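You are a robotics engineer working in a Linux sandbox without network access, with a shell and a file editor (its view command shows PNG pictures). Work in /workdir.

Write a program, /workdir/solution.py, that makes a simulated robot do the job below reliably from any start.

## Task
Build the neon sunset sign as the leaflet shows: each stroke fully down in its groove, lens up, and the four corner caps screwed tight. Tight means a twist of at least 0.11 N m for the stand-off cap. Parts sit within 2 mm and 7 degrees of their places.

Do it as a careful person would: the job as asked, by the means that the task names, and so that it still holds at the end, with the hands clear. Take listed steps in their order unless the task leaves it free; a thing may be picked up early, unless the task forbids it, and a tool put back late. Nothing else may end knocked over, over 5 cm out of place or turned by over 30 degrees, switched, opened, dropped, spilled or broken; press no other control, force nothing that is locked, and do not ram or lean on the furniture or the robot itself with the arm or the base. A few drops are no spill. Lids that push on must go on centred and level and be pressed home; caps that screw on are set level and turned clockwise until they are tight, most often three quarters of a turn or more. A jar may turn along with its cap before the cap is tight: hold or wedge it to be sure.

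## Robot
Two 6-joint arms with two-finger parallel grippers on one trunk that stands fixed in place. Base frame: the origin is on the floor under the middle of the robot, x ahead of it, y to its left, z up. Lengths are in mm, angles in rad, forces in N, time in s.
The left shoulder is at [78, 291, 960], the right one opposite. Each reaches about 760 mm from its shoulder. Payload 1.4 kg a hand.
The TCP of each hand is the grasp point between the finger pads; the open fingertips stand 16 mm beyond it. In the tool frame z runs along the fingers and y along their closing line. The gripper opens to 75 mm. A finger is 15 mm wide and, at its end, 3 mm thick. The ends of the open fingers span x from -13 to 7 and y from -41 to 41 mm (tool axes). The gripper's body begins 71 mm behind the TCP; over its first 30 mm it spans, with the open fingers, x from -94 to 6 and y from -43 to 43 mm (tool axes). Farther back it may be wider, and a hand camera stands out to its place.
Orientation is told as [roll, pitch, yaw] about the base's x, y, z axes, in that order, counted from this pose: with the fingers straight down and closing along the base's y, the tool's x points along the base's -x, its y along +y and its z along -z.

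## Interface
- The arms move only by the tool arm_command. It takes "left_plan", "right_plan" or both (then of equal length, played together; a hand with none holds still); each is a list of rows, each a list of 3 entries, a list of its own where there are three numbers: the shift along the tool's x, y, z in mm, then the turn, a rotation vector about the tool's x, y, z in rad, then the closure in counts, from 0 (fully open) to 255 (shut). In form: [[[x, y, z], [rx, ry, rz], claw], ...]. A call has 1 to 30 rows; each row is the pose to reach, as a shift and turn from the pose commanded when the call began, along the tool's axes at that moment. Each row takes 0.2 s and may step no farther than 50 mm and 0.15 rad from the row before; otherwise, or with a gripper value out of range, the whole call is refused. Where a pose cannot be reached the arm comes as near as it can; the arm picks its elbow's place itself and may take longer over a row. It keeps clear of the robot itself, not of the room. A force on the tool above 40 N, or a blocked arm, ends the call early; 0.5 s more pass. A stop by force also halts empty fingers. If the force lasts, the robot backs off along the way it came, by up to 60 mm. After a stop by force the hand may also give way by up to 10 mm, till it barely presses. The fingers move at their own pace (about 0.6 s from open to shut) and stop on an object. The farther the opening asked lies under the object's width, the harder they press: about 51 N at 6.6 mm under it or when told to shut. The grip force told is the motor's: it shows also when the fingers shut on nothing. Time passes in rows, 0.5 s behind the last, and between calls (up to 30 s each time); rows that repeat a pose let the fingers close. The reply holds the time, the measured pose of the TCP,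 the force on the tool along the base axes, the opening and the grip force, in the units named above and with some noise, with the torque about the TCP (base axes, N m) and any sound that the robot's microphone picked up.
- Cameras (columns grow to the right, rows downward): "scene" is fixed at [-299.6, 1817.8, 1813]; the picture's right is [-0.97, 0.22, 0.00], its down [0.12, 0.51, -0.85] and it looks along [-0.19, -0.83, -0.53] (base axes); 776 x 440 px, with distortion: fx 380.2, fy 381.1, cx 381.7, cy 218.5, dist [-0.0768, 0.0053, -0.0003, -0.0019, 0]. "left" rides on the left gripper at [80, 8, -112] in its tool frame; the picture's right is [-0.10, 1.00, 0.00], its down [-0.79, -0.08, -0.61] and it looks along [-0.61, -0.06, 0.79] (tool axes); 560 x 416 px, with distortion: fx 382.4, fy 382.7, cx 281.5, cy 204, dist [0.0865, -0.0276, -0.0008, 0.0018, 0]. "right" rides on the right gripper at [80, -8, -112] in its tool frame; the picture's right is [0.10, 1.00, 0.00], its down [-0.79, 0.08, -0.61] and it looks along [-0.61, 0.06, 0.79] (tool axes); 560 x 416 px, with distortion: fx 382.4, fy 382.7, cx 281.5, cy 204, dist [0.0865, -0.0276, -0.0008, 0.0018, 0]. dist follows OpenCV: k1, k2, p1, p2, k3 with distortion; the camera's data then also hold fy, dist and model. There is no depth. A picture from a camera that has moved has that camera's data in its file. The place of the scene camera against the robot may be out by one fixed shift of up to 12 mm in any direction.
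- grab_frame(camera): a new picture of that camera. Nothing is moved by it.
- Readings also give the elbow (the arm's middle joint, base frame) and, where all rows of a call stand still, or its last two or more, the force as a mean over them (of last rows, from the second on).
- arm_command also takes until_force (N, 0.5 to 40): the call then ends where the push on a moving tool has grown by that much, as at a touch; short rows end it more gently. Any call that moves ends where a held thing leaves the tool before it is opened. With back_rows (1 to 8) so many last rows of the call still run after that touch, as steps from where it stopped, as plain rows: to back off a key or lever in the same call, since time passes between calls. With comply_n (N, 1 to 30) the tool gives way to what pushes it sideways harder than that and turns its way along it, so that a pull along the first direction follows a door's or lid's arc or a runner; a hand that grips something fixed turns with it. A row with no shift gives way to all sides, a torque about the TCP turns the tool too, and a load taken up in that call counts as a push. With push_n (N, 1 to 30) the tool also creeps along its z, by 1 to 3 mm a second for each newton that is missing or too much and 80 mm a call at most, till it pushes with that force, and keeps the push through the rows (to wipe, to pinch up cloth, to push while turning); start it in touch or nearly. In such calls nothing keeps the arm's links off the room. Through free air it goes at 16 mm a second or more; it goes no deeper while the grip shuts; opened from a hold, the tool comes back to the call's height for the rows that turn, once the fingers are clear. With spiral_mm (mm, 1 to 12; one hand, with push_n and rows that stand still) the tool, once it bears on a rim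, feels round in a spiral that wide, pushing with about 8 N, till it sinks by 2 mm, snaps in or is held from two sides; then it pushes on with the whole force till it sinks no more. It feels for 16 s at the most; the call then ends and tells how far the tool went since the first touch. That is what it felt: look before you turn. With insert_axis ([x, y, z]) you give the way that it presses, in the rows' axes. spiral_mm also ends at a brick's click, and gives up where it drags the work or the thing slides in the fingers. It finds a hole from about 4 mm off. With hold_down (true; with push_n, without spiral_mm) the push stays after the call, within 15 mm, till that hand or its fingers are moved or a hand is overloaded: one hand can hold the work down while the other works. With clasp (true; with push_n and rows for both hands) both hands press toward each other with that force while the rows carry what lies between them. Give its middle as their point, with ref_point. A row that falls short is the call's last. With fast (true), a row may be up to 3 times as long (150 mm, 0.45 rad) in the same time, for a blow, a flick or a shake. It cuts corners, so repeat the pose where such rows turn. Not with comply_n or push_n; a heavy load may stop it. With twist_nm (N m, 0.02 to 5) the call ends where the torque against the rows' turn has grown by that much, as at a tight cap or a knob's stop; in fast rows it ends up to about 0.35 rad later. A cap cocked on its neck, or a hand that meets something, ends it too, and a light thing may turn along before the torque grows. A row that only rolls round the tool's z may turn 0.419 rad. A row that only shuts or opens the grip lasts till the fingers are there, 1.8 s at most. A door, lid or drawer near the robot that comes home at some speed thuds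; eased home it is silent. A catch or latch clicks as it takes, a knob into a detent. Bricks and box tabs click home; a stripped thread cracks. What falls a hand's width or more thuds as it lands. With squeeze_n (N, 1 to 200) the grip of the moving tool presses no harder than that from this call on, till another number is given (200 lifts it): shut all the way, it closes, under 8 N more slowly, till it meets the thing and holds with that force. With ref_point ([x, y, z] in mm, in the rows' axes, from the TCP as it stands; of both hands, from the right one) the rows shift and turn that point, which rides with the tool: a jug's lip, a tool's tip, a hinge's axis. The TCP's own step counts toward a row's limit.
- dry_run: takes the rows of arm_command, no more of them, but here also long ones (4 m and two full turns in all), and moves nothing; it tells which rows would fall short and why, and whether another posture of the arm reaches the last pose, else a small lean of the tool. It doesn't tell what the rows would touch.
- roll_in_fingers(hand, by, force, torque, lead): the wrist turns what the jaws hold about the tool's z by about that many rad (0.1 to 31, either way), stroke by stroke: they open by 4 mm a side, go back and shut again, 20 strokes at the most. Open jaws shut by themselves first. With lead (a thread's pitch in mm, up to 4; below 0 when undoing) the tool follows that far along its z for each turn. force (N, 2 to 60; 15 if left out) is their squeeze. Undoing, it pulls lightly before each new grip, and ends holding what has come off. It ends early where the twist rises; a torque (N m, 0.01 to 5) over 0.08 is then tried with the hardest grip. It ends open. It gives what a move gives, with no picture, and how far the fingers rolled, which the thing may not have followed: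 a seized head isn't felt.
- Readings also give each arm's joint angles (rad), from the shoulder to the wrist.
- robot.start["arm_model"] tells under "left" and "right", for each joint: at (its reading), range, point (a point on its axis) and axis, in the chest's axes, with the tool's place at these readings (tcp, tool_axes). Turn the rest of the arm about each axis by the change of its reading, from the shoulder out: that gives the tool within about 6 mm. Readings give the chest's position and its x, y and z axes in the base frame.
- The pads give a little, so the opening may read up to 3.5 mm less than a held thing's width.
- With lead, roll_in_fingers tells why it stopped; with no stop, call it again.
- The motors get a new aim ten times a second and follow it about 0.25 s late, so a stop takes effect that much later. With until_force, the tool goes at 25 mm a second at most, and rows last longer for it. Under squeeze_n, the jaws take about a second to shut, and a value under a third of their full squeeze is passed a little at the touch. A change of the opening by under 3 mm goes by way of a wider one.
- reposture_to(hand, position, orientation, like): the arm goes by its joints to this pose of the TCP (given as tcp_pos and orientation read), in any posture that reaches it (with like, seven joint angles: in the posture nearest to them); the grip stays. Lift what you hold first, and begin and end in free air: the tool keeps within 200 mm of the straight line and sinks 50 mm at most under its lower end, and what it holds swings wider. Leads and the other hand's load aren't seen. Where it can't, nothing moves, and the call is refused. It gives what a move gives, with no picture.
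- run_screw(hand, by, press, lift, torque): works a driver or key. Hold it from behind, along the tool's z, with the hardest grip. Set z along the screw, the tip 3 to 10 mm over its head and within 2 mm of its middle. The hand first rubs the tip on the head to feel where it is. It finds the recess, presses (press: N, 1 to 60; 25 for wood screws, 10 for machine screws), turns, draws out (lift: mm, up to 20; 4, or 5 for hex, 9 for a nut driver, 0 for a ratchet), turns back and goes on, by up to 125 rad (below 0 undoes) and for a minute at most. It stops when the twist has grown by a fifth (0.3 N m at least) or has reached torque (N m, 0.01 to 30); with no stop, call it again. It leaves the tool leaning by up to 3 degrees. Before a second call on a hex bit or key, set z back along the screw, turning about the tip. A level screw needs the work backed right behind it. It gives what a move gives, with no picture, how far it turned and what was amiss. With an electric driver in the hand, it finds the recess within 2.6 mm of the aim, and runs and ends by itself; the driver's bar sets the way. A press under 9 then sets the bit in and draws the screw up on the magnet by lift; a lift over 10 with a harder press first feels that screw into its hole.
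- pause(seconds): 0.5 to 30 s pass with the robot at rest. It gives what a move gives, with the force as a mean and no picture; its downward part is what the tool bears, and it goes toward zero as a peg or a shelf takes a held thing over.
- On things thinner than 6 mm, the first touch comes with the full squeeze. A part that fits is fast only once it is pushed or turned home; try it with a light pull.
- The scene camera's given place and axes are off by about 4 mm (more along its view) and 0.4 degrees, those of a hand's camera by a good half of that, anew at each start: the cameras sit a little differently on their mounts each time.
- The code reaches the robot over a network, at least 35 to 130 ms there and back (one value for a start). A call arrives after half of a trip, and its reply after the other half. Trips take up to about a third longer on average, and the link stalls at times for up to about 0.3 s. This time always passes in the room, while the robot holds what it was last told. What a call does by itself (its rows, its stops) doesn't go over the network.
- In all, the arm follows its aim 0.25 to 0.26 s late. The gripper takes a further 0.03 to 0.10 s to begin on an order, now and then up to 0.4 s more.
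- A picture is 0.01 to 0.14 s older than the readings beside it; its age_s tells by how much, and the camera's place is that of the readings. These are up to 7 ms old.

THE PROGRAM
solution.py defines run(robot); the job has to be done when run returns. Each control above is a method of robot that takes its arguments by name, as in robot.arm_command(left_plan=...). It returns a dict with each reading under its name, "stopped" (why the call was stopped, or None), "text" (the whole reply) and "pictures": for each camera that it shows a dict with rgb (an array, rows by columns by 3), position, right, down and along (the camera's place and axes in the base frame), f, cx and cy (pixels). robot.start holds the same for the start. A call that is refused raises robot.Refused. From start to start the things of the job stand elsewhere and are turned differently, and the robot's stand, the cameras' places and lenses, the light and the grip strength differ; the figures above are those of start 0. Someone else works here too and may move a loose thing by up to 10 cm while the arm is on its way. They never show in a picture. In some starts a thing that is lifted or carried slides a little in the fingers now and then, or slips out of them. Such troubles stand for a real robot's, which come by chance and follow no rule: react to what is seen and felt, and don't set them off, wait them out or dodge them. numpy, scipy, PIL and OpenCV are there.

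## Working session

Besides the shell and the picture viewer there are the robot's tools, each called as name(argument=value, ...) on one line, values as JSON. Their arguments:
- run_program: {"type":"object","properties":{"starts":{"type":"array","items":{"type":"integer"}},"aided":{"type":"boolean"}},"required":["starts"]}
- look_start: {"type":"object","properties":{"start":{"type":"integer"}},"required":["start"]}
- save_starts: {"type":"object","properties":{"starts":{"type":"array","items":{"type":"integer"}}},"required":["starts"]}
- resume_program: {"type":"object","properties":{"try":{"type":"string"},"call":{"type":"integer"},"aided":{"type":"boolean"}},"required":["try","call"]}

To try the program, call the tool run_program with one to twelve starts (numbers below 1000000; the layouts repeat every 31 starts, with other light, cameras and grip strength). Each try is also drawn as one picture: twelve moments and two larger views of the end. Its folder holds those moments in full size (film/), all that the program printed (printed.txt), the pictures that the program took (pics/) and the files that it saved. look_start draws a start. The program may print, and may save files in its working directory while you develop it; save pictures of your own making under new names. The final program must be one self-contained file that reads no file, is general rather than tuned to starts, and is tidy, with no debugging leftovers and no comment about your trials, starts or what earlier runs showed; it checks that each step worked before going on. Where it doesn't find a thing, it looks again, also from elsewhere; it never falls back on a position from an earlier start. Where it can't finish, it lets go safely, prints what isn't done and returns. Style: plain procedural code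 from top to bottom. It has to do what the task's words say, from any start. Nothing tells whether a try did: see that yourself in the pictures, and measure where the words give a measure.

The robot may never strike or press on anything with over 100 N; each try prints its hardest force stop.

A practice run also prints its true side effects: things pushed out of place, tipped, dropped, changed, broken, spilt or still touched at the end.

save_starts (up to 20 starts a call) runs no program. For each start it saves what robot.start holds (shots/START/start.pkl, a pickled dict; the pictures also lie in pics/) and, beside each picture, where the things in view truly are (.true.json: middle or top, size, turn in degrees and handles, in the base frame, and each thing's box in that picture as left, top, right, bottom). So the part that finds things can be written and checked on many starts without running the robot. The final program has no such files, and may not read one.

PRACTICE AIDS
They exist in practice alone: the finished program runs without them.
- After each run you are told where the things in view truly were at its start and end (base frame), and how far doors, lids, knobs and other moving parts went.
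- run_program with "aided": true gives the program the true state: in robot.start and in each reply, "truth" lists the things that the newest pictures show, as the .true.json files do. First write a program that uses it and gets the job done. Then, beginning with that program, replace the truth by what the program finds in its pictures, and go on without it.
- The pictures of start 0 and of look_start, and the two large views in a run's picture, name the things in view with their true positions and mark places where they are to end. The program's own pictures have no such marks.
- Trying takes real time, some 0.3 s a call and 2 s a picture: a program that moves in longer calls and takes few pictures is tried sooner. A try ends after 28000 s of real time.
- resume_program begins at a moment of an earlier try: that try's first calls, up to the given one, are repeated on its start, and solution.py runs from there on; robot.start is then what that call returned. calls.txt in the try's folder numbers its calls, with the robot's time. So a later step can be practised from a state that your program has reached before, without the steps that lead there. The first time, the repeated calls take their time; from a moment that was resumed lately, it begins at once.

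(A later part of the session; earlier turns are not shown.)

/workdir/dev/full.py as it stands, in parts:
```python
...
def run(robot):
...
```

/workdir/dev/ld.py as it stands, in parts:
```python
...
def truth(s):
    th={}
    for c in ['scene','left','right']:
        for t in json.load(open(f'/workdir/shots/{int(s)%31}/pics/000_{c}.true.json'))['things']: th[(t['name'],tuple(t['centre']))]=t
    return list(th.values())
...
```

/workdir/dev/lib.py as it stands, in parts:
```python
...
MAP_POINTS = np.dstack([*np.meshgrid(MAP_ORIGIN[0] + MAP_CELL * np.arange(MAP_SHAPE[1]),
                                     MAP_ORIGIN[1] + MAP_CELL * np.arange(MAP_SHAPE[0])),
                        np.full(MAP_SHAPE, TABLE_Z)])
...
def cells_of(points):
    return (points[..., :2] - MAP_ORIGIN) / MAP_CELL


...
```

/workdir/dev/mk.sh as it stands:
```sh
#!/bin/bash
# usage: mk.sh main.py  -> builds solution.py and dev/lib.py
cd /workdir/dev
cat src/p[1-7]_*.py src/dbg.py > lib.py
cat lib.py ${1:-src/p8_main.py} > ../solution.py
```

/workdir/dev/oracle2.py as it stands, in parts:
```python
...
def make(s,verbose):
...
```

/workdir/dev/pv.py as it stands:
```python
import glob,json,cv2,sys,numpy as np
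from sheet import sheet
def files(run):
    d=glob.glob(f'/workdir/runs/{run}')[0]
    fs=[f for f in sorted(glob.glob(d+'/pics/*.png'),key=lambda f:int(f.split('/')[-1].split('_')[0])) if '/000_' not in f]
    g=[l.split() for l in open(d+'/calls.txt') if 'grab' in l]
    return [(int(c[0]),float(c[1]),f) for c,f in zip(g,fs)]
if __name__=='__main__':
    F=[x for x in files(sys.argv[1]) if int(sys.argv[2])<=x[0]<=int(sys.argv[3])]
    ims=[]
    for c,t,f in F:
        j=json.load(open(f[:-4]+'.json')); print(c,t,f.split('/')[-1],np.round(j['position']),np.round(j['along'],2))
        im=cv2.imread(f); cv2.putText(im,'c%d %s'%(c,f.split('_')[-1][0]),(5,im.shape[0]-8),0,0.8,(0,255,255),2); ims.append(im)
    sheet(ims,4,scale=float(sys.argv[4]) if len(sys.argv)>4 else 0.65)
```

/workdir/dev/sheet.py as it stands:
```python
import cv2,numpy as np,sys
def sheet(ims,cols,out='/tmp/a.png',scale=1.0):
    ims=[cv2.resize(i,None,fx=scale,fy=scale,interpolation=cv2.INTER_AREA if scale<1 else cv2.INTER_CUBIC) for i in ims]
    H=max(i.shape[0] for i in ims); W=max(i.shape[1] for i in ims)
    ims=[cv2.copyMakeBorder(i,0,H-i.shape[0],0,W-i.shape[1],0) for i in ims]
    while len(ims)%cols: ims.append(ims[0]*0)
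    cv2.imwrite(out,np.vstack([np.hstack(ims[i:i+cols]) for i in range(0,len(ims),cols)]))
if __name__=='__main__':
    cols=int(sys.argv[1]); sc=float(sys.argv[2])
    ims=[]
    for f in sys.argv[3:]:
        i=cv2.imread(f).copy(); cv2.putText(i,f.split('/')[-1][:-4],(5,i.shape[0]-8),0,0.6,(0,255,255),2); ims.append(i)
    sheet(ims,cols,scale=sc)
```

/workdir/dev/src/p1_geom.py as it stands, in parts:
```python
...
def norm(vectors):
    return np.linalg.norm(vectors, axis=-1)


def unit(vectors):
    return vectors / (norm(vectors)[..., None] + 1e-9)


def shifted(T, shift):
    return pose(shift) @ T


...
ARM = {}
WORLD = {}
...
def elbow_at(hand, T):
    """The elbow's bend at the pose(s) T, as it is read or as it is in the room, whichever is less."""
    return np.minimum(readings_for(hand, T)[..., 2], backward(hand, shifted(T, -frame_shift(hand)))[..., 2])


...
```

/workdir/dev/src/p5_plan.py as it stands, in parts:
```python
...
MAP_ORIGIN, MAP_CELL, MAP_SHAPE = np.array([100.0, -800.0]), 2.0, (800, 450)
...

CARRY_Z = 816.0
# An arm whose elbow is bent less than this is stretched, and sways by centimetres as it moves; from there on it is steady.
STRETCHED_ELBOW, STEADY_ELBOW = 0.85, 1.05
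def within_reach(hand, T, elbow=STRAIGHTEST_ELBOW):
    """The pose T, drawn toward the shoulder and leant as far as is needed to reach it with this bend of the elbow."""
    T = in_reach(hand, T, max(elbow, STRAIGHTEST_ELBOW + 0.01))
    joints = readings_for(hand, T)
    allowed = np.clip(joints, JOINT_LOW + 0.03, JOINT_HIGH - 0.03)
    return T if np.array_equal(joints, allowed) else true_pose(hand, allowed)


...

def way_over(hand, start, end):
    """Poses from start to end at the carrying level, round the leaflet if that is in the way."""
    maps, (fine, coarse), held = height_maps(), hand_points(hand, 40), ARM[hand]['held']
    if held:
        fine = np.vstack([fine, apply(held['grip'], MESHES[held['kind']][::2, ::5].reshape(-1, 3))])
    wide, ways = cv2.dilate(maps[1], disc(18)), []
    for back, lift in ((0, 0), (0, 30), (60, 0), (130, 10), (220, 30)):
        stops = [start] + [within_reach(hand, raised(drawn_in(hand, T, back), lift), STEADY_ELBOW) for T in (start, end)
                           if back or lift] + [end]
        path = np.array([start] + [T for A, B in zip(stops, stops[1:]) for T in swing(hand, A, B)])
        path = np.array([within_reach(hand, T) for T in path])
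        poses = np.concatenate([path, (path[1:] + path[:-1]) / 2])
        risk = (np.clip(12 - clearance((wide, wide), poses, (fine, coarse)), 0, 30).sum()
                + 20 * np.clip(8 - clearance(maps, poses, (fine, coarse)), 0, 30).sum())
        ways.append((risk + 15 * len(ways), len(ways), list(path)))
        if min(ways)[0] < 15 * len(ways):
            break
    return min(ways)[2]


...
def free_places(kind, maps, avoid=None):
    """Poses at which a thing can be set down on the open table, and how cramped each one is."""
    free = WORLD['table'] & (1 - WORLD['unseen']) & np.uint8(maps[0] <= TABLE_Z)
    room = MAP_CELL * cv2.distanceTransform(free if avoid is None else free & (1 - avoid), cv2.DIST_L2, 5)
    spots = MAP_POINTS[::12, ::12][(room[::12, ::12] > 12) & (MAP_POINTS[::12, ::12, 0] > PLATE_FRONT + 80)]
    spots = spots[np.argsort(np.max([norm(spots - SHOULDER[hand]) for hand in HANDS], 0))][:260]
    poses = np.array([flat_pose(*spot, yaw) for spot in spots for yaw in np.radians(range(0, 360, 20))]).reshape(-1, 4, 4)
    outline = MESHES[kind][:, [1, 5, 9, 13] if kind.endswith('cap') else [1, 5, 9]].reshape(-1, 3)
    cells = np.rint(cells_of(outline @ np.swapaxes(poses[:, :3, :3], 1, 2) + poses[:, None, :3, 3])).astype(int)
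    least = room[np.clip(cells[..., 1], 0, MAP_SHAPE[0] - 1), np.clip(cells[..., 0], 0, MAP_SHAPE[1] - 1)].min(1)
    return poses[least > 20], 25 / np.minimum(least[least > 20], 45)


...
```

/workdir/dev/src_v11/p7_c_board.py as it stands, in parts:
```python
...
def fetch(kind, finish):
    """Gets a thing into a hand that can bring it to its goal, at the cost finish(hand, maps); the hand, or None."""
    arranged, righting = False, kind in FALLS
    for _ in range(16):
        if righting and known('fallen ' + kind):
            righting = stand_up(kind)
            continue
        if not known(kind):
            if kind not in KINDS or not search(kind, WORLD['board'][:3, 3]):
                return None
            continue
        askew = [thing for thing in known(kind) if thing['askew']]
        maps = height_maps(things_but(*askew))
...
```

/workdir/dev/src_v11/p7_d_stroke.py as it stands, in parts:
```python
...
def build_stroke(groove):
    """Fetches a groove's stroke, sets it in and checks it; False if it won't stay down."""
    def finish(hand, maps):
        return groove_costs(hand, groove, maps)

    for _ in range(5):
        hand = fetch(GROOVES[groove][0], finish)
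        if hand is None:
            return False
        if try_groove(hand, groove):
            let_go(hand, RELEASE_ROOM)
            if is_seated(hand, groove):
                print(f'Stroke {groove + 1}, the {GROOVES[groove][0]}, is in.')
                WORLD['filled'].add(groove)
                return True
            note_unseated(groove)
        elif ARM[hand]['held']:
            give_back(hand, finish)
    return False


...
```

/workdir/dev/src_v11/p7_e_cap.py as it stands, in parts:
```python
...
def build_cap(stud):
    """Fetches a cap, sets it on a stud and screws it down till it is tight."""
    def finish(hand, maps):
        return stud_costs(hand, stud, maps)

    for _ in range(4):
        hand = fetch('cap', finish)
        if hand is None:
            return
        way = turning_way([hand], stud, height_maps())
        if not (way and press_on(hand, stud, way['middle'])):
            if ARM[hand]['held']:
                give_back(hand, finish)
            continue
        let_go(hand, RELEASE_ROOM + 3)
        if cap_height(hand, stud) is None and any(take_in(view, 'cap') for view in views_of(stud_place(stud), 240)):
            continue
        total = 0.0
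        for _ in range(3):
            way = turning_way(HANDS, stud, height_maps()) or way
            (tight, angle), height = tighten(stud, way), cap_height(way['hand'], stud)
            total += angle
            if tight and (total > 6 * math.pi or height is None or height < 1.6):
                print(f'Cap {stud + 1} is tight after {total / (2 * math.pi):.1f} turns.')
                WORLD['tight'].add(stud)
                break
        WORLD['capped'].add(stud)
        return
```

View /tmp/a.png

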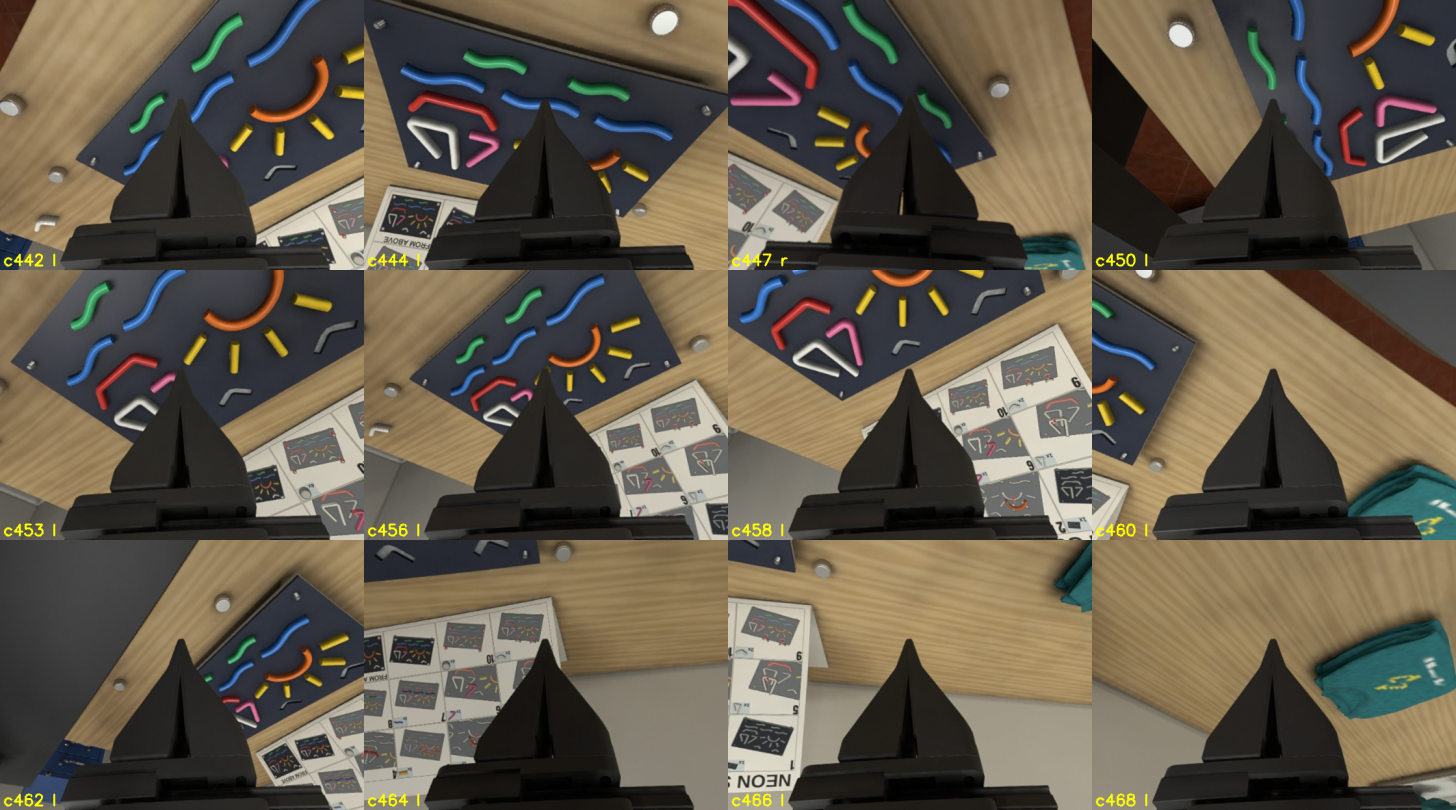

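```bash
cd /workdir/dev; python pv.py 035_start118 426 435; cat ../runs/035_start118/pics/492_left.json | head -c 900; python - <<'E'
import ld
for t in ld.truth(118):
    if 'gull' in t['name']: print(t['name'],t['centre'],t.get('yaw'))
E
```

```text
426 771.6 476_right.png [216. -11. 936.] [ 0.77 -0.   -0.64]
429 780.1 479_left.png [280. 157. 894.] [-0.21 -0.77 -0.6 ]
431 782.1 481_left.png [282. 155. 868.] [-0.23 -0.76 -0.61]
434 785.2 484_left.png [282. 154. 852.] [-0.24 -0.76 -0.6 ]
{"position": [263.4, 129.8, 1000.2], "right": [0.7653, 0.6437, 0.0013], "down": [0.5031, -0.5993, 0.6227], "along": [0.4016, -0.4759, -0.7825], "f": 382.4, "cx": 281.5, "cy": 204.0, "fy": 382.7, "dist": [0.0865, -0.0276, -0.0008, 0.0018, 0], "model": "radial", "age_s": 0.017}neon gull [351.0, -329.0, 748.0] -112.0
```

View /tmp/a.png

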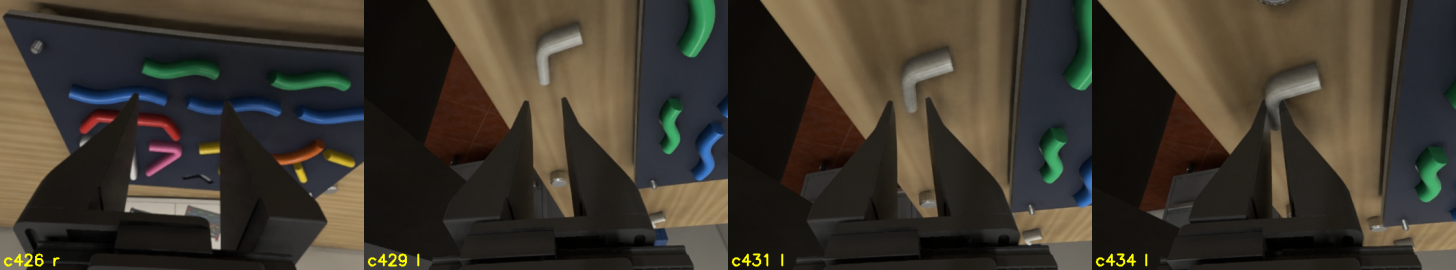

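```bash
cd /workdir/dev; cat > endv.py <<'E'
# for each run: the last overview pictures, rectified onto the board's plane side by side
import sys,glob,json,cv2,numpy as np
from pv import files
from sheet import sheet
ims=[]
for d in sorted(glob.glob('/workdir/runs/'+sys.argv[1])):
    if 'The sign is built' not in open(d+'/printed.txt').read(): continue
    F=files(d.split('/')[-1])[-int(sys.argv[2]):]
    def score(f):
        im=cv2.imread(f).astype(int); hsv=cv2.cvtColor(im.astype(np.uint8),cv2.COLOR_BGR2HSV)
        m=((hsv[...,1]>140)&(hsv[...,2]>90)&((hsv[...,0]<14)|(hsv[...,0]>21))).astype(np.uint8)
        m=cv2.morphologyEx(m,cv2.MORPH_OPEN,np.ones((3,3),np.uint8)); return cv2.connectedComponents(m)[0]
    for c,t,f in [F[i] for i in map(int,sys.argv[3].split(','))]:
        im=cv2.imread(f)[:300]; cv2.putText(im,d.split('start')[-1]+' c%d'%c,(5,22),0,0.7,(0,255,255),2); ims.append(im)
sheet(ims,int(sys.argv[4]),scale=float(sys.argv[5]))
E
for d in ../runs/035_*; do echo $d $(tail -24 $d/calls.txt | awk '{printf "%s", substr($4,1,1)}'); done; python endv.py '035_start11[2-7]' 5 0,1,2,3,4 5 0.62
```

```text
../runs/035_start112 raggagapgapgapgagagagaga
../runs/035_start113 gaagapgapaapgapaagapgapa
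../runs/035_start114 pggagaapgagagapgapapgapa
../runs/035_start115 pggagaapgapapgaagapgapga
../runs/035_start116 apgapapgaagapgapgagaapga
../runs/035_start117 agarapgapaapgagapgapgapa
../runs/035_start118 agaagagagagagagagagagaga
../runs/035_start119 gaapgapgaagapgapgaapgapa
../runs/035_start120 raapgapgaagapgaapgapgapa
../runs/035_start121 ppgapgaagapgapaapgapgapa
../runs/035_start122 pgapgagagappgagagaapgapa
../runs/035_start123 aaaagaragagagaapgapaapga
```

View /tmp/a.png

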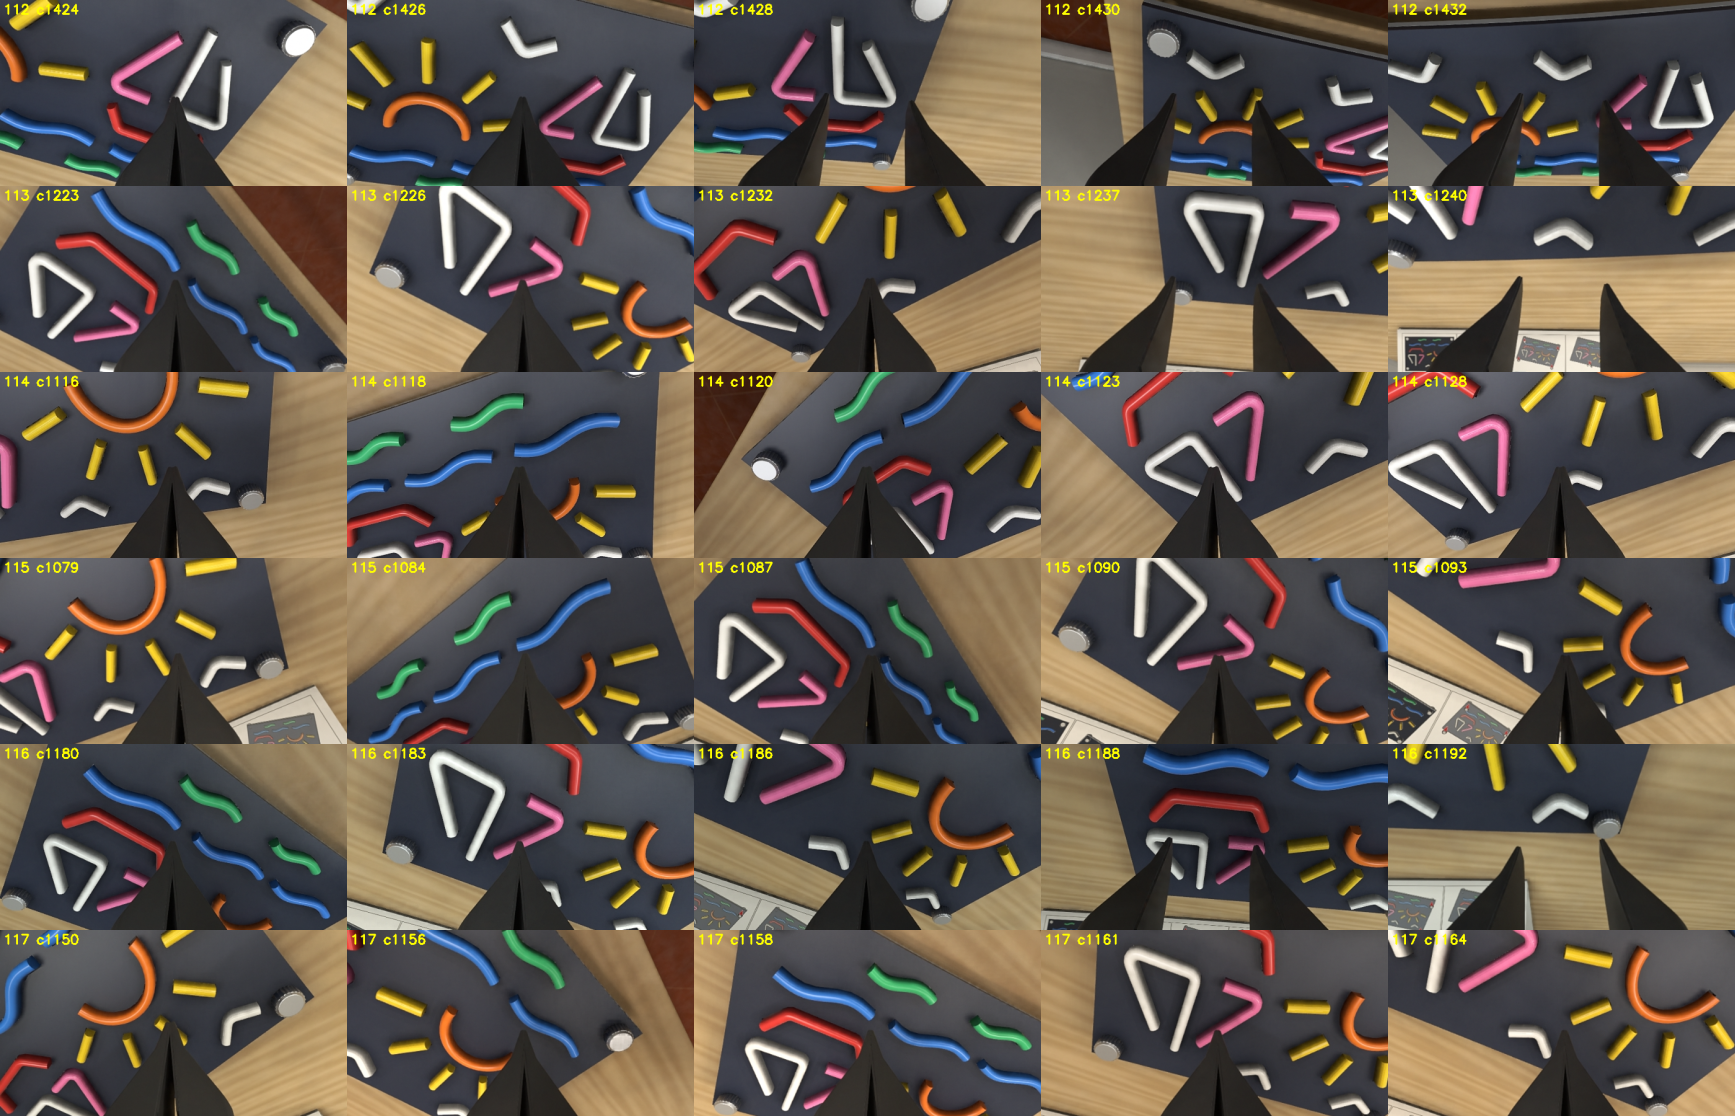

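```bash
cd /workdir/dev; sed -i "s#for d in sorted(glob.glob('/workdir/runs/'+sys.argv\[1\])):#for d in sorted(x for p in sys.argv[1].split() for x in glob.glob('/workdir/runs/'+p)):#" endv.py; python endv.py '035_start119 035_start12*' 7 0,1,2,3,4 5 0.62
```

```text
(no output)
```

View /tmp/a.png

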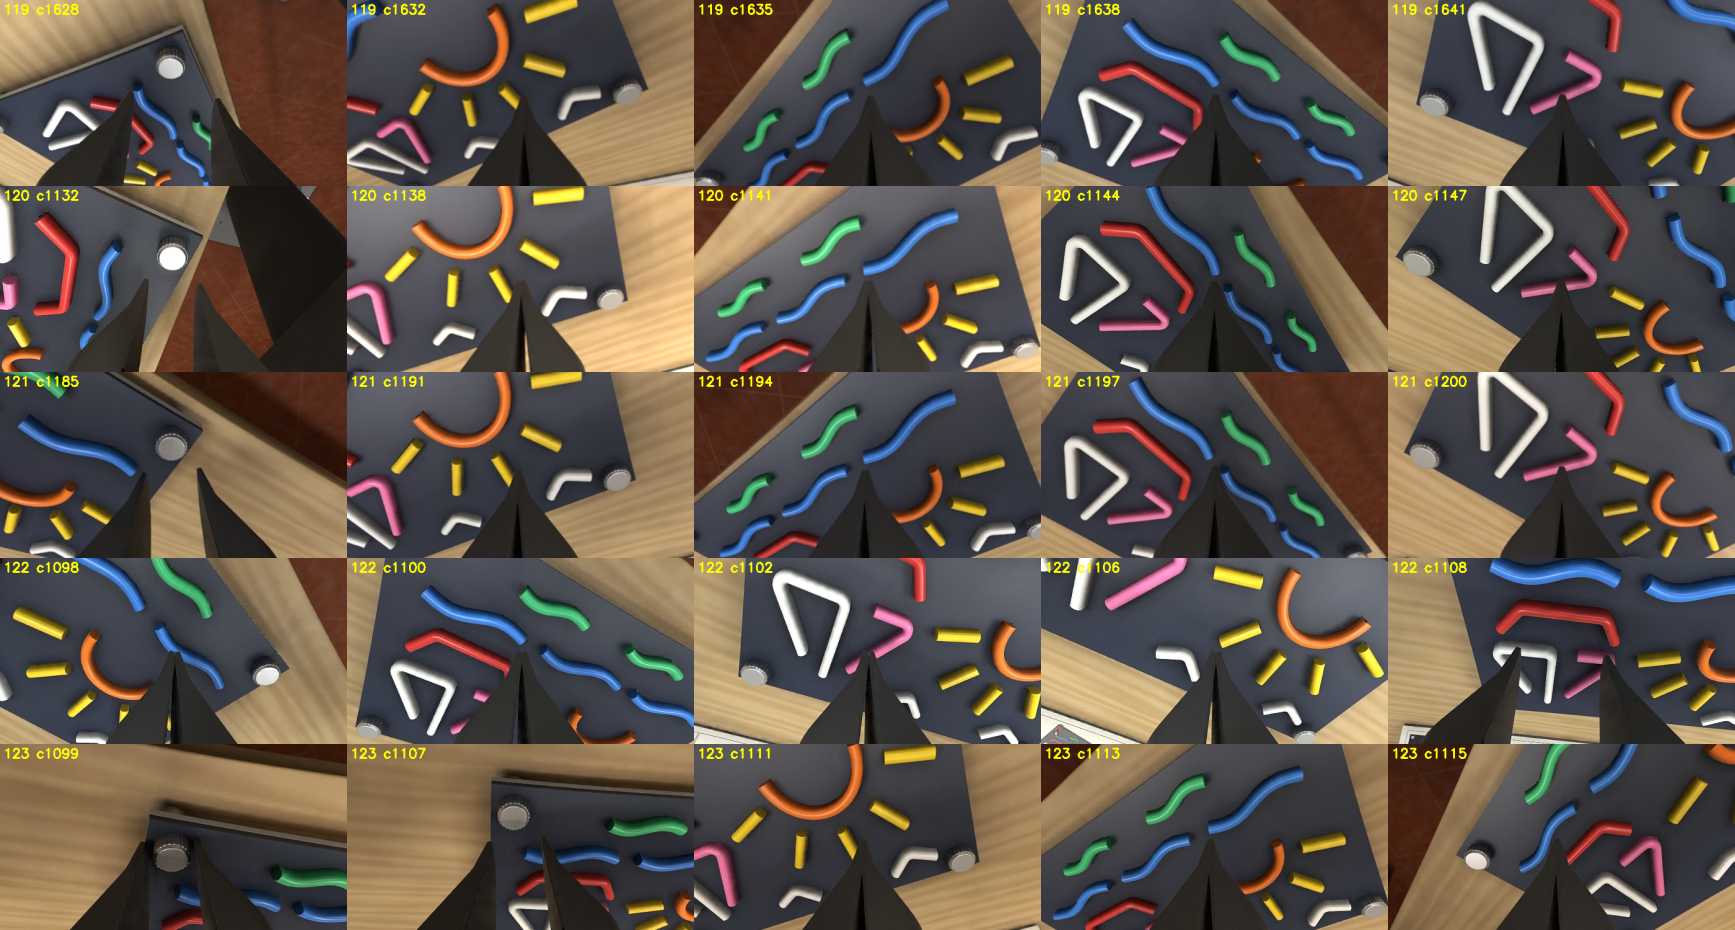

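```bash
cd /workdir/runs; for f in $(grep -l DROPPED 02*/log.txt 030*/log.txt); do echo "== $f"; grep -A14 "DROPPED" $f | grep -E "DROPPED|take_in.*\(" | cut -c1-210 | head -8; done 2>/dev/null | head -120
```

```text
== 025_start42/log.txt
[202 c129 v50] DROPPED cap [435.36, 472.72, 755.0] 0.0
[206 c133 v51]   take_in cap [('cap', [412.0, 326.0, 740.0], 0.78), ('cap', [431.0, 473.0, 740.0], 0.76), ('cap', [482.0, 359.0, 740.0], 0.79), ('mainsail', [617.0, 362.0, 740.0], 0.68)]
== 025_start43/log.txt
[763 c480 v138] DROPPED jib [545.67, -274.55, 755.0] 0.1
[774 c488 v140]   take_in jib [('jib', [446.0, -284.0, 740.0], 0.91)]
== 025_start44/log.txt
[1499 c824 v205] DROPPED cap [510.11, 27.23, 755.0] 0.1
[1524 c836 v208]   take_in cap [('cap', [592.0, -62.0, 740.0], 0.29)]
[1547 c845 v211]   take_in cap [('cap', [587.0, -64.0, 740.0], 0.36)]
== 025_start45/log.txt
[631 c368 v103] DROPPED long wave [299.42, 97.51, 755.0] 0.1
[673 c389 v111]   take_in long wave [('long wave', [223.0, 411.0, 740.0], 0.66)]
[675 c391 v112]   take_in long wave [('long wave', [223.0, 408.0, 740.0], 0.7)]
== 025_start47/log.txt
[1036 c609 v168] DROPPED short wave [407.66, -260.05, 755.0] 0.0
[1042 c615 v169]   take_in short wave [('short wave', [405.0, -326.0, 740.0], 0.92)]
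== 028_start44/log.txt
[222 c135 v52] DROPPED cap [415.05, 115.3, 755.0] 0.3
[234 c140 v53]   take_in cap [('cap', [416.0, 117.0, 740.0], 0.8), ('mainsail', [575.0, 243.0, 740.0], 0.76)]
```

```bash
cd /workdir/runs; for f in $(grep -l DROPPED */log.txt); do echo "== $f"; grep -B8 -A3 "DROPPED" $f | grep -E "DROPPED|PLAN|TEXT|STOPPED" | cut -c1-230 | head -6; done 2>/dev/null | head -90; ls */log.txt | wc -l
```

```text
== 018_start17/log.txt
[277 c176 v57] TEXT stopped in row 7 (left hand): the held thing left the tool; the commanded pose is now the measured one
[277 c176 v57] STOPPED stopped in row 7 (left hand): the held thing left the tool; the commanded pose is now the measured one
[277 c176 v57] DROPPED hull [402.92, 134.44, 755.0] 0.0
[284 c182 v58] PLAN hull ('left', 2.6, [381.0, 131.0, 740.0], 'tilt', 22, 'skew', 0, '')
== 025_start42/log.txt
[202 c129 v50] DROPPED cap [435.36, 472.72, 755.0] 0.0
== 025_start43/log.txt
[763 c480 v138] TEXT stopped in row 7 (right hand): the held thing left the tool; the commanded pose is now the measured one
[763 c480 v138] STOPPED stopped in row 7 (right hand): the held thing left the tool; the commanded pose is now the measured one
[763 c480 v138] DROPPED jib [545.67, -274.55, 755.0] 0.1
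== 025_start44/log.txt
[1499 c824 v205] TEXT stopped in row 7 (right hand): the held thing left the tool; the commanded pose is now the measured one
[1499 c824 v205] STOPPED stopped in row 7 (right hand): the held thing left the tool; the commanded pose is now the measured one
[1499 c824 v205] DROPPED cap [510.11, 27.23, 755.0] 0.1
== 025_start45/log.txt
[624 c364 v102] TEXT stopped in row 1 (right hand): the force on the tool passed its limit at 40 N (the readings are from after the stop); the commanded pose is now the measured one
[624 c364 v102] STOPPED stopped in row 1 (right hand): the force on the tool passed its limit at 40 N (the readings are from after the stop); the commanded pose is now the measured one
[631 c368 v103] DROPPED long wave [299.42, 97.51, 755.0] 0.1
== 025_start47/log.txt
[1036 c609 v168] TEXT stopped in row 19 (right hand): the held thing left the tool; the commanded pose is now the measured one
[1036 c609 v168] STOPPED stopped in row 19 (right hand): the held thing left the tool; the commanded pose is now the measured one
[1036 c609 v168] DROPPED short wave [407.66, -260.05, 755.0] 0.0
[1042 c615 v169] PLAN short wave ('right', 1.2, [405.0, -326.0, 740.0], 'tilt', 0, 'skew', 0, '')
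== 028_start44/log.txt
[222 c135 v52] DROPPED cap [415.05, 115.3, 755.0] 0.3
106
```

```bash
cd /workdir/dev; cat > edge.py <<'E'
import sys,numpy as np,cv2,oracle
for s in map(int,sys.argv[1:]):
    M,R,out=oracle.make(s,False); g=M.__dict__; M.print=lambda *a:None
    tr,dr=g['travel'],g['drive']; rec=[]; cur=[None]
    def travel(hand,goal,claw=None):
        if M.ARM[hand]['held']: cur[0]=[]; k=M.ARM[hand]['held']['kind']
        x=tr(hand,goal,claw)
        if cur[0]:
            P=np.array(cur[0]); tb=M.WORLD['table']; d=2*(cv2.distanceTransform(tb,cv2.DIST_L2,5)-cv2.distanceTransform(1-tb,cv2.DIST_L2,5))
            c=np.rint(M.cells_of(P)).astype(int); e=d[c[:,1].clip(0,799),c[:,0].clip(0,449)]
            rec.append((k,hand[0],P[0,:2].round().tolist(),P[-1,:2].round().tolist(),int(e[0]),int(e.min()),int(e[-1]),int(P[:,2].max()),len(P),P))
        cur[0]=None; return x
    def drive(hand,path,claw=None,**o):
        if cur[0] is not None: cur[0]+=[(T@M.ARM[hand]['held']['grip'])[:3,3] for T in path]
        return dr(hand,path,claw,**o)
    g['travel'],g['drive']=travel,drive; M.run(R)
    print('layout',s,'carries',len(rec),'rows',sum(r[8] for r in rec),'near edge x',M.MAP_POINTS[400,M.WORLD['table'][400].argmax(),0],'zmax',sorted(r[7] for r in rec)[::5])
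    for r in rec:
        if r[5]<70: print('  ',r[:9])
        if s==25 and r[0]=='gull': print(r[9].round()[:12].tolist())
E
(python edge.py 25 0 8 > /tmp/e1.txt & python edge.py 12 22 3 > /tmp/e2.txt; wait); cat /tmp/e1.txt /tmp/e2.txt | cut -c1-330
```

```text
layout 25 carries 26 rows 502 near edge x 196.0 zmax [808, 810, 810, 813, 817, 827]
   ('ray', 'r', [536.0, -356.0], [474.0, 65.0], 64, 64, 282, 809, 18)
[[262.0, 62.0, 754.0], [262.0, 62.0, 778.0], [262.0, 62.0, 809.0], [269.0, 61.0, 810.0], [284.0, 61.0, 812.0], [305.0, 61.0, 814.0], [333.0, 63.0, 817.0], [368.0, 69.0, 819.0], [402.0, 80.0, 819.0], [435.0, 94.0, 819.0], [465.0, 112.0, 818.0], [487.0, 128.0, 816.0]]
[[359.0, -328.0, 754.0], [359.0, -328.0, 777.0], [359.0, -328.0, 808.0], [365.0, -325.0, 809.0], [376.0, -320.0, 811.0], [393.0, -311.0, 815.0], [416.0, -296.0, 819.0], [442.0, -273.0, 823.0], [465.0, -245.0, 826.0], [485.0, -213.0, 827.0], [501.0, -178.0, 828.0], [512.0, -141.0, 827.0]]
   ('cap', 'l', [226.0, -125.0], [336.0, 191.0], 30, 20, 148, 817, 25)
layout 0 carries 31 rows 676 near edge x 234.0 zmax [808, 810, 811, 811, 811, 816, 829]
   ('ray', 'r', [392.0, -433.0], [456.0, -3.0], 40, 40, 224, 811, 18)
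   ('gull', 'r', [570.0, -416.0], [506.0, -36.0], 62, 62, 274, 811, 25)
layout 8 carries 36 rows 923 near edge x 284.0 zmax [808, 809, 811, 812, 813, 816, 820, 831]
   ('short wave', 'r', [521.0, -408.0], [340.0, 64.0], 219, 60, 60, 810, 23)
   ('ray', 'r', [408.0, -367.0], [340.0, 136.0], 124, 44, 60, 820, 51)
   ('cap', 'r', [349.0, -185.0], [316.0, -8.0], 66, 34, 34, 812, 12)
   ('long wave', 'r', [367.0, -505.0], [316.0, 208.0], 82, 28, 36, 813, 37)
   ('ray', 'r', [337.0, 133.0], [482.0, -228.0], 58, 40, 199, 819, 39)
   ('long wave', 'r', [314.0, 203.0], [365.0, -194.0], 34, 14, 82, 822, 40)
   ('short wave', 'r', [338.0, 61.0], [331.0, -243.0], 58, 46, 46, 814, 31)
   ('short wave', 'r', [363.0, 41.0], [331.0, -343.0], 84, 48, 48, 811, 39)
   ('gull', 'r', [354.0, -581.0], [513.0, -181.0], 46, 46, 230, 813, 20)
   ('cap', 'r', [315.0, -9.0], [538.0, -450.0], 34, 34, 176, 812, 32)
   ('cap', 'r', [357.0, 189.0], [332.0, -452.0], 78, 48, 48, 831, 35)
   ('cap', 'r', [309.0, -439.0], [332.0, -452.0], 26, 26, 48, 808, 8)
   ('cap', 'l', [541.0, 97.0], [328.0, -149.0], 260, 46, 46, 808, 19)
   ('cap', 'l', [313.0, -124.0], [328.0, -149.0], 30, 30, 46, 808, 12)
layout 12 carries 40 rows 979 near edge x 334.0 zmax [808, 810, 811, 814, 816, 818, 819, 826]
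   ('ray', 'l', [676.0, 150.0], [388.0, 520.0], 346, 66, 66, 826, 30)
   ('cap', 'l', [556.0, 199.0], [388.0, 448.0], 228, 64, 64, 814, 21)
   ('ray', 'l', [385.0, 520.0], [487.0, 165.0], 62, 62, 160, 810, 22)
   ('ray', 'r', [504.0, -434.0], [388.0, -200.0], 84, 52, 52, 815, 18)
   ('ray', 'l', [386.0, -201.0], [534.0, 99.0], 50, 32, 204, 817, 26)
   ('ray', 'r', [634.0, -267.0], [388.0, -200.0], 248, 52, 52, 826, 23)
   ('ray', 'l', [384.0, -201.0], [520.0, 58.0], 48, 32, 188, 817, 24)
   ('ray', 'r', [720.0, -118.0], [388.0, 280.0], 386, 58, 62, 818, 30)
   ('ray', 'l', [384.0, 273.0], [486.0, 28.0], 58, 58, 154, 809, 25)
   ('mainsail', 'l', [717.0, 303.0], [388.0, -248.0], 341, 50, 50, 821, 33)
   ('mainsail', 'r', [384.0, -241.0], [524.0, -87.0], 46, 46, 190, 815, 27)
   ('short wave', 'r', [435.0, -468.0], [388.0, 87.0], 50, 50, 58, 811, 25)
   ('short wave', 'l', [665.0, 349.0], [386.0, -13.0], 341, 54, 54, 828, 29)
   ('cap', 'l', [387.0, 448.0], [596.0, 179.0], 64, 64, 268, 816, 26)
   ('cap', 'r', [399.0, -380.0], [388.0, 195.0], 60, 44, 60, 819, 38)
   ('cap', 'r', [369.0, 167.0], [388.0, 195.0], 42, 35, 60, 819, 19)
   ('cap', 'r', [633.0, -369.0], [384.0, -114.0], 146, 50, 50, 818, 21)
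   ('cap', 'r', [357.0, -129.0], [384.0, -114.0], 23, 23, 50, 808, 8)
layout 22 carries 28 rows 600 near edge x 176.0 zmax [808, 810, 811, 812, 816, 820]
   ('ray', 'r', [228.0, -76.0], [416.0, -3.0], 52, 52, 242, 808, 12)
   ('jib', 'r', [261.0, -384.0], [448.0, -56.0], 68, 68, 272, 815, 18)
   ('short wave', 'l', [218.0, 387.0], [460.0, 280.0], 48, 48, 288, 816, 21)
   ('cap', 'r', [215.0, 146.0], [312.0, -143.0], 44, 36, 134, 811, 20)
layout 3 carries 31 rows 644 near edge x 232.0 zmax [808, 810, 810, 812, 814, 818, 832]
   ('ray', 'l', [281.0, -158.0], [484.0, 304.0], 52, 38, 252, 818, 29)
   ('cap', 'l', [284.0, -106.0], [460.0, 400.0], 56, 56, 228, 812, 25)
   ('long wave', 'l', [297.0, 178.0], [388.0, 352.0], 68, 68, 156, 813, 19)
```

```bash
cd /workdir/runs/035_start118/film; python - <<'E'
import cv2,numpy as np
a,b,c=[cv2.imread(f) for f in ('08_685s.png','09_803s.png','11_1046s.png')]
print(a.shape)
h,w=a.shape[:2]
cr=lambda im:cv2.resize(im[int(.35*h):int(.97*h),int(.35*w):int(.85*w)],None,fx=700/(.5*w),fy=700/(.5*w),interpolation=cv2.INTER_CUBIC)
cv2.imwrite('/tmp/a.png',np.hstack([(255*(cr(x)/255.)**.7).astype(np.uint8) for x in (a,c)]))
E
```

```text
(400, 640, 3)
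```

View /tmp/a.png

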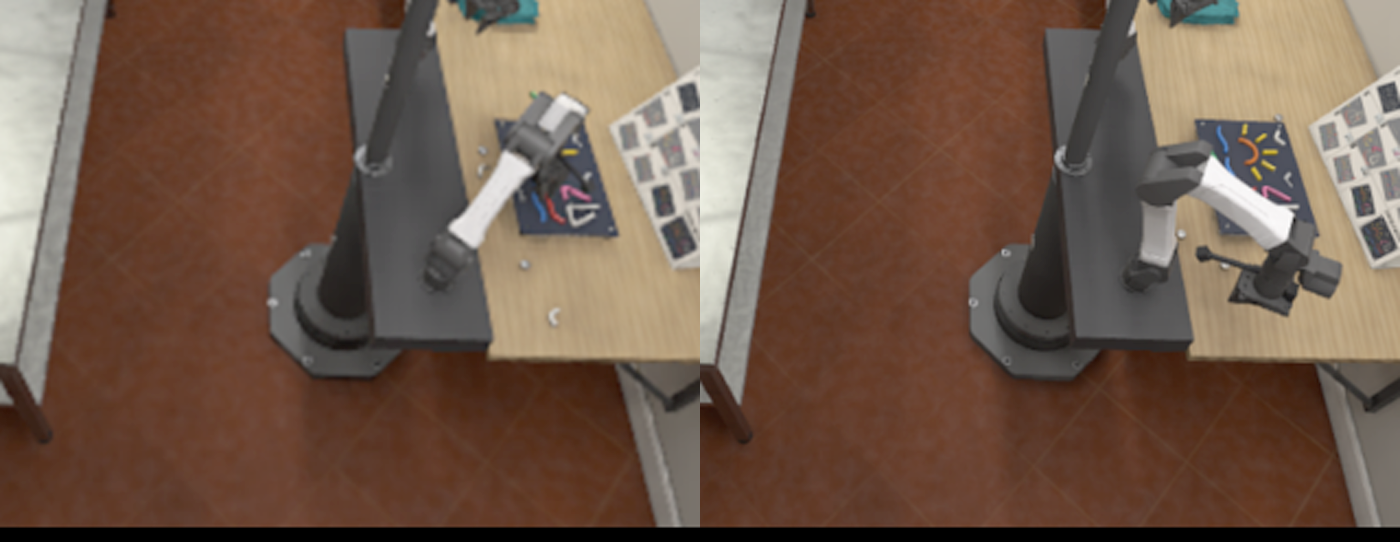

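```bash
cd /workdir/dev; python - <<'E'
def sub(f,a,b,n=1):
    s=open('src/'+f).read(); assert s.count(a)==n,(f,a,s.count(a)); open('src/'+f,'w').write(s.replace(a,b))
sub('p5_plan.py',"""CARRY_Z = 816.0
""","""CARRY_Z, EDGE_ROOM = 816.0, 115.0
""")
sub('p5_plan.py',"""def way_over(hand, start, end):
""","""def from_edge(points):
    \"\"\"How far points lie inside of the table's edge; below 0 they are over the floor.\"\"\"
    table = np.pad(WORLD['table'], 1)
    depths = cv2.distanceTransform(table, cv2.DIST_L2, 5) - cv2.distanceTransform(1 - table, cv2.DIST_L2, 5)
    cells = np.clip(np.rint(cells_of(points)).astype(int) + 1, 0, np.array(MAP_SHAPE[::-1]) + 1)
    return MAP_CELL * depths[cells[..., 1], cells[..., 0]]


def inland(path, grip):
    \"\"\"A path bent so that the thing held with this grip keeps back from the table's edge.\"\"\"
    places = (path @ grip)[:, :3, 3]
    depths, *around = from_edge(places + 30 * np.array([(0, 0, 0), (1, 0, 0), (0, 1, 0), (-1, 0, 0), (0, -1, 0)])[:, None])
    inward = unit(np.c_[around[0] - around[2], around[1] - around[3], np.zeros(len(path))])
    gone = np.r_[0, np.cumsum(norm(np.diff(places[:, :2], axis=0)))]
    wanted = np.minimum(np.minimum(depths[0] + 0.8 * gone, depths[-1] + 0.8 * (gone[-1] - gone)), EDGE_ROOM)
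    return [shifted(T, shift) for T, shift in zip(path, inward * np.maximum(wanted - depths, 0)[:, None])]


def way_over(hand, start, end):
""")
sub('p5_plan.py',"""        path = np.array([within_reach(hand, T) for T in path])
        poses""","""        if held:
            path = [within_reach(hand, T, min(elbow_at(hand, own), STEADY_ELBOW) - 0.01)
                    for T, own in zip(inland(path, held['grip']), path)]
        path = np.array([within_reach(hand, T) for T in path])
        poses""")
sub('p5_plan.py',"""    return poses[least > 20], 25 / np.minimum(least[least > 20], 45)
""","""    poses, least = poses[least > 20], least[least > 20]
    return poses, 25 / np.minimum(least, 45) + np.maximum(EDGE_ROOM - from_edge(poses[:, :3, 3]), 0) / 70
""")
sub('p5_plan.py','''and how cramped each one is."""''','''and how cramped or near the edge each one is."""''')
sub('p7_c_board.py',"    for _ in range(16):\n","    for _ in range(22):\n")
sub('p7_d_stroke.py',"    for _ in range(5):\n        hand = fetch","    for _ in range(7):\n        hand = fetch")
sub('p7_e_cap.py',"    for _ in range(4):\n        hand = fetch","    for _ in range(7):\n        hand = fetch")
E
./mk.sh; (python edge.py 25 0 8 > /tmp/e1.txt & python edge.py 12 22 3 > /tmp/e2.txt; wait); cat /tmp/e1.txt /tmp/e2.txt | cut -c1-130
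```

```text
layout 25 carries 26 rows 517 near edge x 196.0 zmax [808, 810, 811, 813, 817, 827]
   ('ray', 'r', [536.0, -356.0], [474.0, 65.0], 64, 64, 282, 809, 18)
[[262.0, 62.0, 754.0], [262.0, 62.0, 778.0], [262.0, 62.0, 809.0], [269.0, 61.0, 810.0], [284.0, 61.0, 812.0], [305.0, 61.0, 814.0
[[359.0, -328.0, 754.0], [359.0, -328.0, 777.0], [359.0, -328.0, 808.0], [365.0, -324.0, 809.0], [376.0, -315.0, 811.0], [393.0, -
   ('cap', 'l', [226.0, -125.0], [336.0, 191.0], 30, 20, 148, 817, 25)
layout 0 carries 31 rows 696 near edge x 234.0 zmax [808, 810, 810, 811, 812, 816, 829]
   ('ray', 'r', [392.0, -433.0], [456.0, -3.0], 40, 40, 224, 811, 18)
   ('gull', 'r', [570.0, -416.0], [506.0, -36.0], 62, 62, 274, 811, 25)
layout 8 carries 37 rows 926 near edge x 284.0 zmax [808, 810, 810, 811, 813, 815, 819, 823]
   ('cap', 'l', [349.0, -185.0], [532.0, 328.0], 66, 50, 254, 817, 30)
   ('cap', 'r', [575.0, -381.0], [340.0, 64.0], 244, 60, 60, 813, 27)
   ('long wave', 'r', [367.0, -505.0], [316.0, 136.0], 82, 20, 36, 820, 44)
   ('long wave', 'r', [314.0, 134.0], [365.0, -194.0], 34, 28, 82, 817, 38)
   ('short wave', 'r', [385.0, 132.0], [331.0, -243.0], 106, 46, 46, 815, 27)
   ('short wave', 'r', [410.0, 17.0], [331.0, -343.0], 130, 48, 48, 811, 39)
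   ('gull', 'r', [354.0, -581.0], [513.0, -181.0], 46, 46, 230, 813, 20)
   ('cap', 'r', [338.0, 61.0], [538.0, -450.0], 58, 58, 176, 811, 25)
   ('cap', 'r', [357.0, 189.0], [534.0, -135.0], 78, 56, 252, 821, 26)
   ('cap', 'r', [410.0, 18.0], [332.0, -452.0], 130, 48, 48, 815, 33)
   ('cap', 'r', [323.0, -447.0], [332.0, -452.0], 40, 40, 48, 810, 8)
   ('cap', 'l', [541.0, 97.0], [328.0, -149.0], 260, 46, 46, 808, 19)
   ('cap', 'l', [313.0, -124.0], [328.0, -149.0], 30, 30, 46, 808, 12)
layout 12 carries 40 rows 979 near edge x 334.0 zmax [808, 809, 811, 812, 816, 819, 821, 826]
   ('ray', 'r', [720.0, -118.0], [388.0, 280.0], 386, 58, 62, 818, 30)
   ('ray', 'l', [384.0, 273.0], [486.0, 28.0], 58, 58, 154, 809, 25)
   ('short wave', 'r', [435.0, -468.0], [388.0, 87.0], 50, 50, 58, 811, 25)
   ('short wave', 'l', [665.0, 349.0], [386.0, -13.0], 341, 54, 54, 828, 29)
   ('cap', 'r', [399.0, -380.0], [388.0, 195.0], 60, 44, 60, 819, 38)
   ('cap', 'r', [369.0, 167.0], [388.0, 195.0], 42, 35, 60, 819, 19)
   ('cap', 'r', [633.0, -369.0], [384.0, -114.0], 146, 50, 50, 818, 21)
   ('cap', 'r', [357.0, -129.0], [384.0, -114.0], 23, 23, 50, 808, 8)
layout 22 carries 28 rows 600 near edge x 176.0 zmax [808, 810, 811, 812, 816, 820]
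   ('ray', 'r', [228.0, -76.0], [416.0, -3.0], 52, 52, 242, 808, 12)
   ('jib', 'r', [261.0, -384.0], [448.0, -56.0], 68, 68, 272, 815, 18)
   ('short wave', 'l', [218.0, 387.0], [460.0, 280.0], 48, 48, 288, 816, 21)
   ('cap', 'r', [215.0, 146.0], [312.0, -143.0], 44, 36, 134, 811, 20)
layout 3 carries 31 rows 644 near edge x 232.0 zmax [808, 810, 810, 812, 814, 818, 832]
   ('ray', 'l', [281.0, -158.0], [484.0, 304.0], 52, 38, 252, 818, 29)
   ('cap', 'l', [284.0, -106.0], [460.0, 400.0], 56, 56, 228, 812, 25)
   ('long wave', 'l', [297.0, 178.0], [388.0, 352.0], 68, 68, 156, 813, 19)
```

```bash
cd /workdir/dev; (python oracle.py $(seq 0 2 30) > /tmp/o1.txt 2>&1 & python oracle.py $(seq 1 2 29) > /tmp/o2.txt 2>&1; wait); cat /tmp/o1.txt /tmp/o2.txt | sed 's/tilts.*sim/sim/' | cut -c1-100
```

```text
0 N 20 picks 27 down 7 away 5 pull 1 rake 0 [] sim 1662 cpu 26
2 N 20 picks 23 down 3 away 3 pull 1 rake 0 [] sim 1522 cpu 19
4 N 20 picks 23 down 3 away 0 pull 0 rake 0 [] sim 1571 cpu 20
6 N 20 picks 28 down 8 away 5 pull 1 rake 0 [] sim 1678 cpu 26
8 N 20 picks 33 down 13 away 5 pull 1 rake 0 [] sim 1836 cpu 33
10 N 20 picks 24 down 4 away 3 pull 1 rake 0 [] sim 1580 cpu 20
12 N 20 picks 33 down 13 away 5 pull 1 rake 3 [] sim 2126 cpu 37
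14 N 20 picks 30 down 10 away 5 pull 1 rake 0 [] sim 1619 cpu 28
16 N 20 picks 33 down 13 away 7 pull 1 rake 0 [] sim 1791 cpu 35
18 N 20 picks 22 down 2 away 0 pull 0 rake 0 [] sim 1521 cpu 17
20 N 20 picks 31 down 11 away 6 pull 1 rake 1 [] sim 1784 cpu 32
22 N 20 picks 24 down 4 away 0 pull 1 rake 0 [] sim 1599 cpu 20
24 N 20 picks 28 down 8 away 4 pull 1 rake 0 [] sim 1609 cpu 25
26 N 20 picks 36 down 16 away 10 pull 1 rake 2 [] sim 2085 cpu 46
28 N 20 picks 31 down 11 away 4 pull 1 rake 2 [] sim 1833 cpu 37
30 N 20 picks 27 down 7 away 2 pull 1 rake 0 [] sim 1683 cpu 24
1 N 20 picks 26 down 6 away 3 pull 1 rake 0 [] sim 1627 cpu 27
3 N 20 picks 27 down 7 away 5 pull 1 rake 0 [] sim 1633 cpu 26
5 N 20 picks 25 down 5 away 0 pull 0 rake 0 [] sim 1638 cpu 22
7 N 20 picks 27 down 7 away 4 pull 1 rake 0 [] sim 1644 cpu 24
9 N 20 picks 22 down 2 away 2 pull 1 rake 0 [] sim 1541 cpu 18
11 N 20 picks 30 down 10 away 8 pull 1 rake 0 [] sim 1716 cpu 26
13 N 20 picks 27 down 7 away 1 pull 0 rake 0 [] sim 1650 cpu 21
15 N 20 picks 26 down 6 away 4 pull 1 rake 0 [] sim 1674 cpu 22
17 N 20 picks 33 down 13 away 7 pull 1 rake 3 [] sim 1854 cpu 41
19 N 20 picks 40 down 20 away 10 pull 2 rake 2 [] sim 2049 cpu 53
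21 N 20 picks 30 down 10 away 6 pull 1 rake 0 [] sim 1739 cpu 29
23 N 20 picks 30 down 10 away 4 pull 1 rake 2 [] sim 1829 cpu 34
25 N 20 picks 22 down 2 away 0 pull 0 rake 0 [] sim 1531 cpu 19
27 N 20 picks 28 down 8 away 3 pull 1 rake 0 [] sim 1668 cpu 26
29 N 20 picks 28 down 8 away 6 pull 1 rake 0 [] sim 1592 cpu 26
```

```bash
cd /workdir/dev; cp -r src src_v12; ./mk.sh; grep -c DBG ../solution.py
```

```text
105
```

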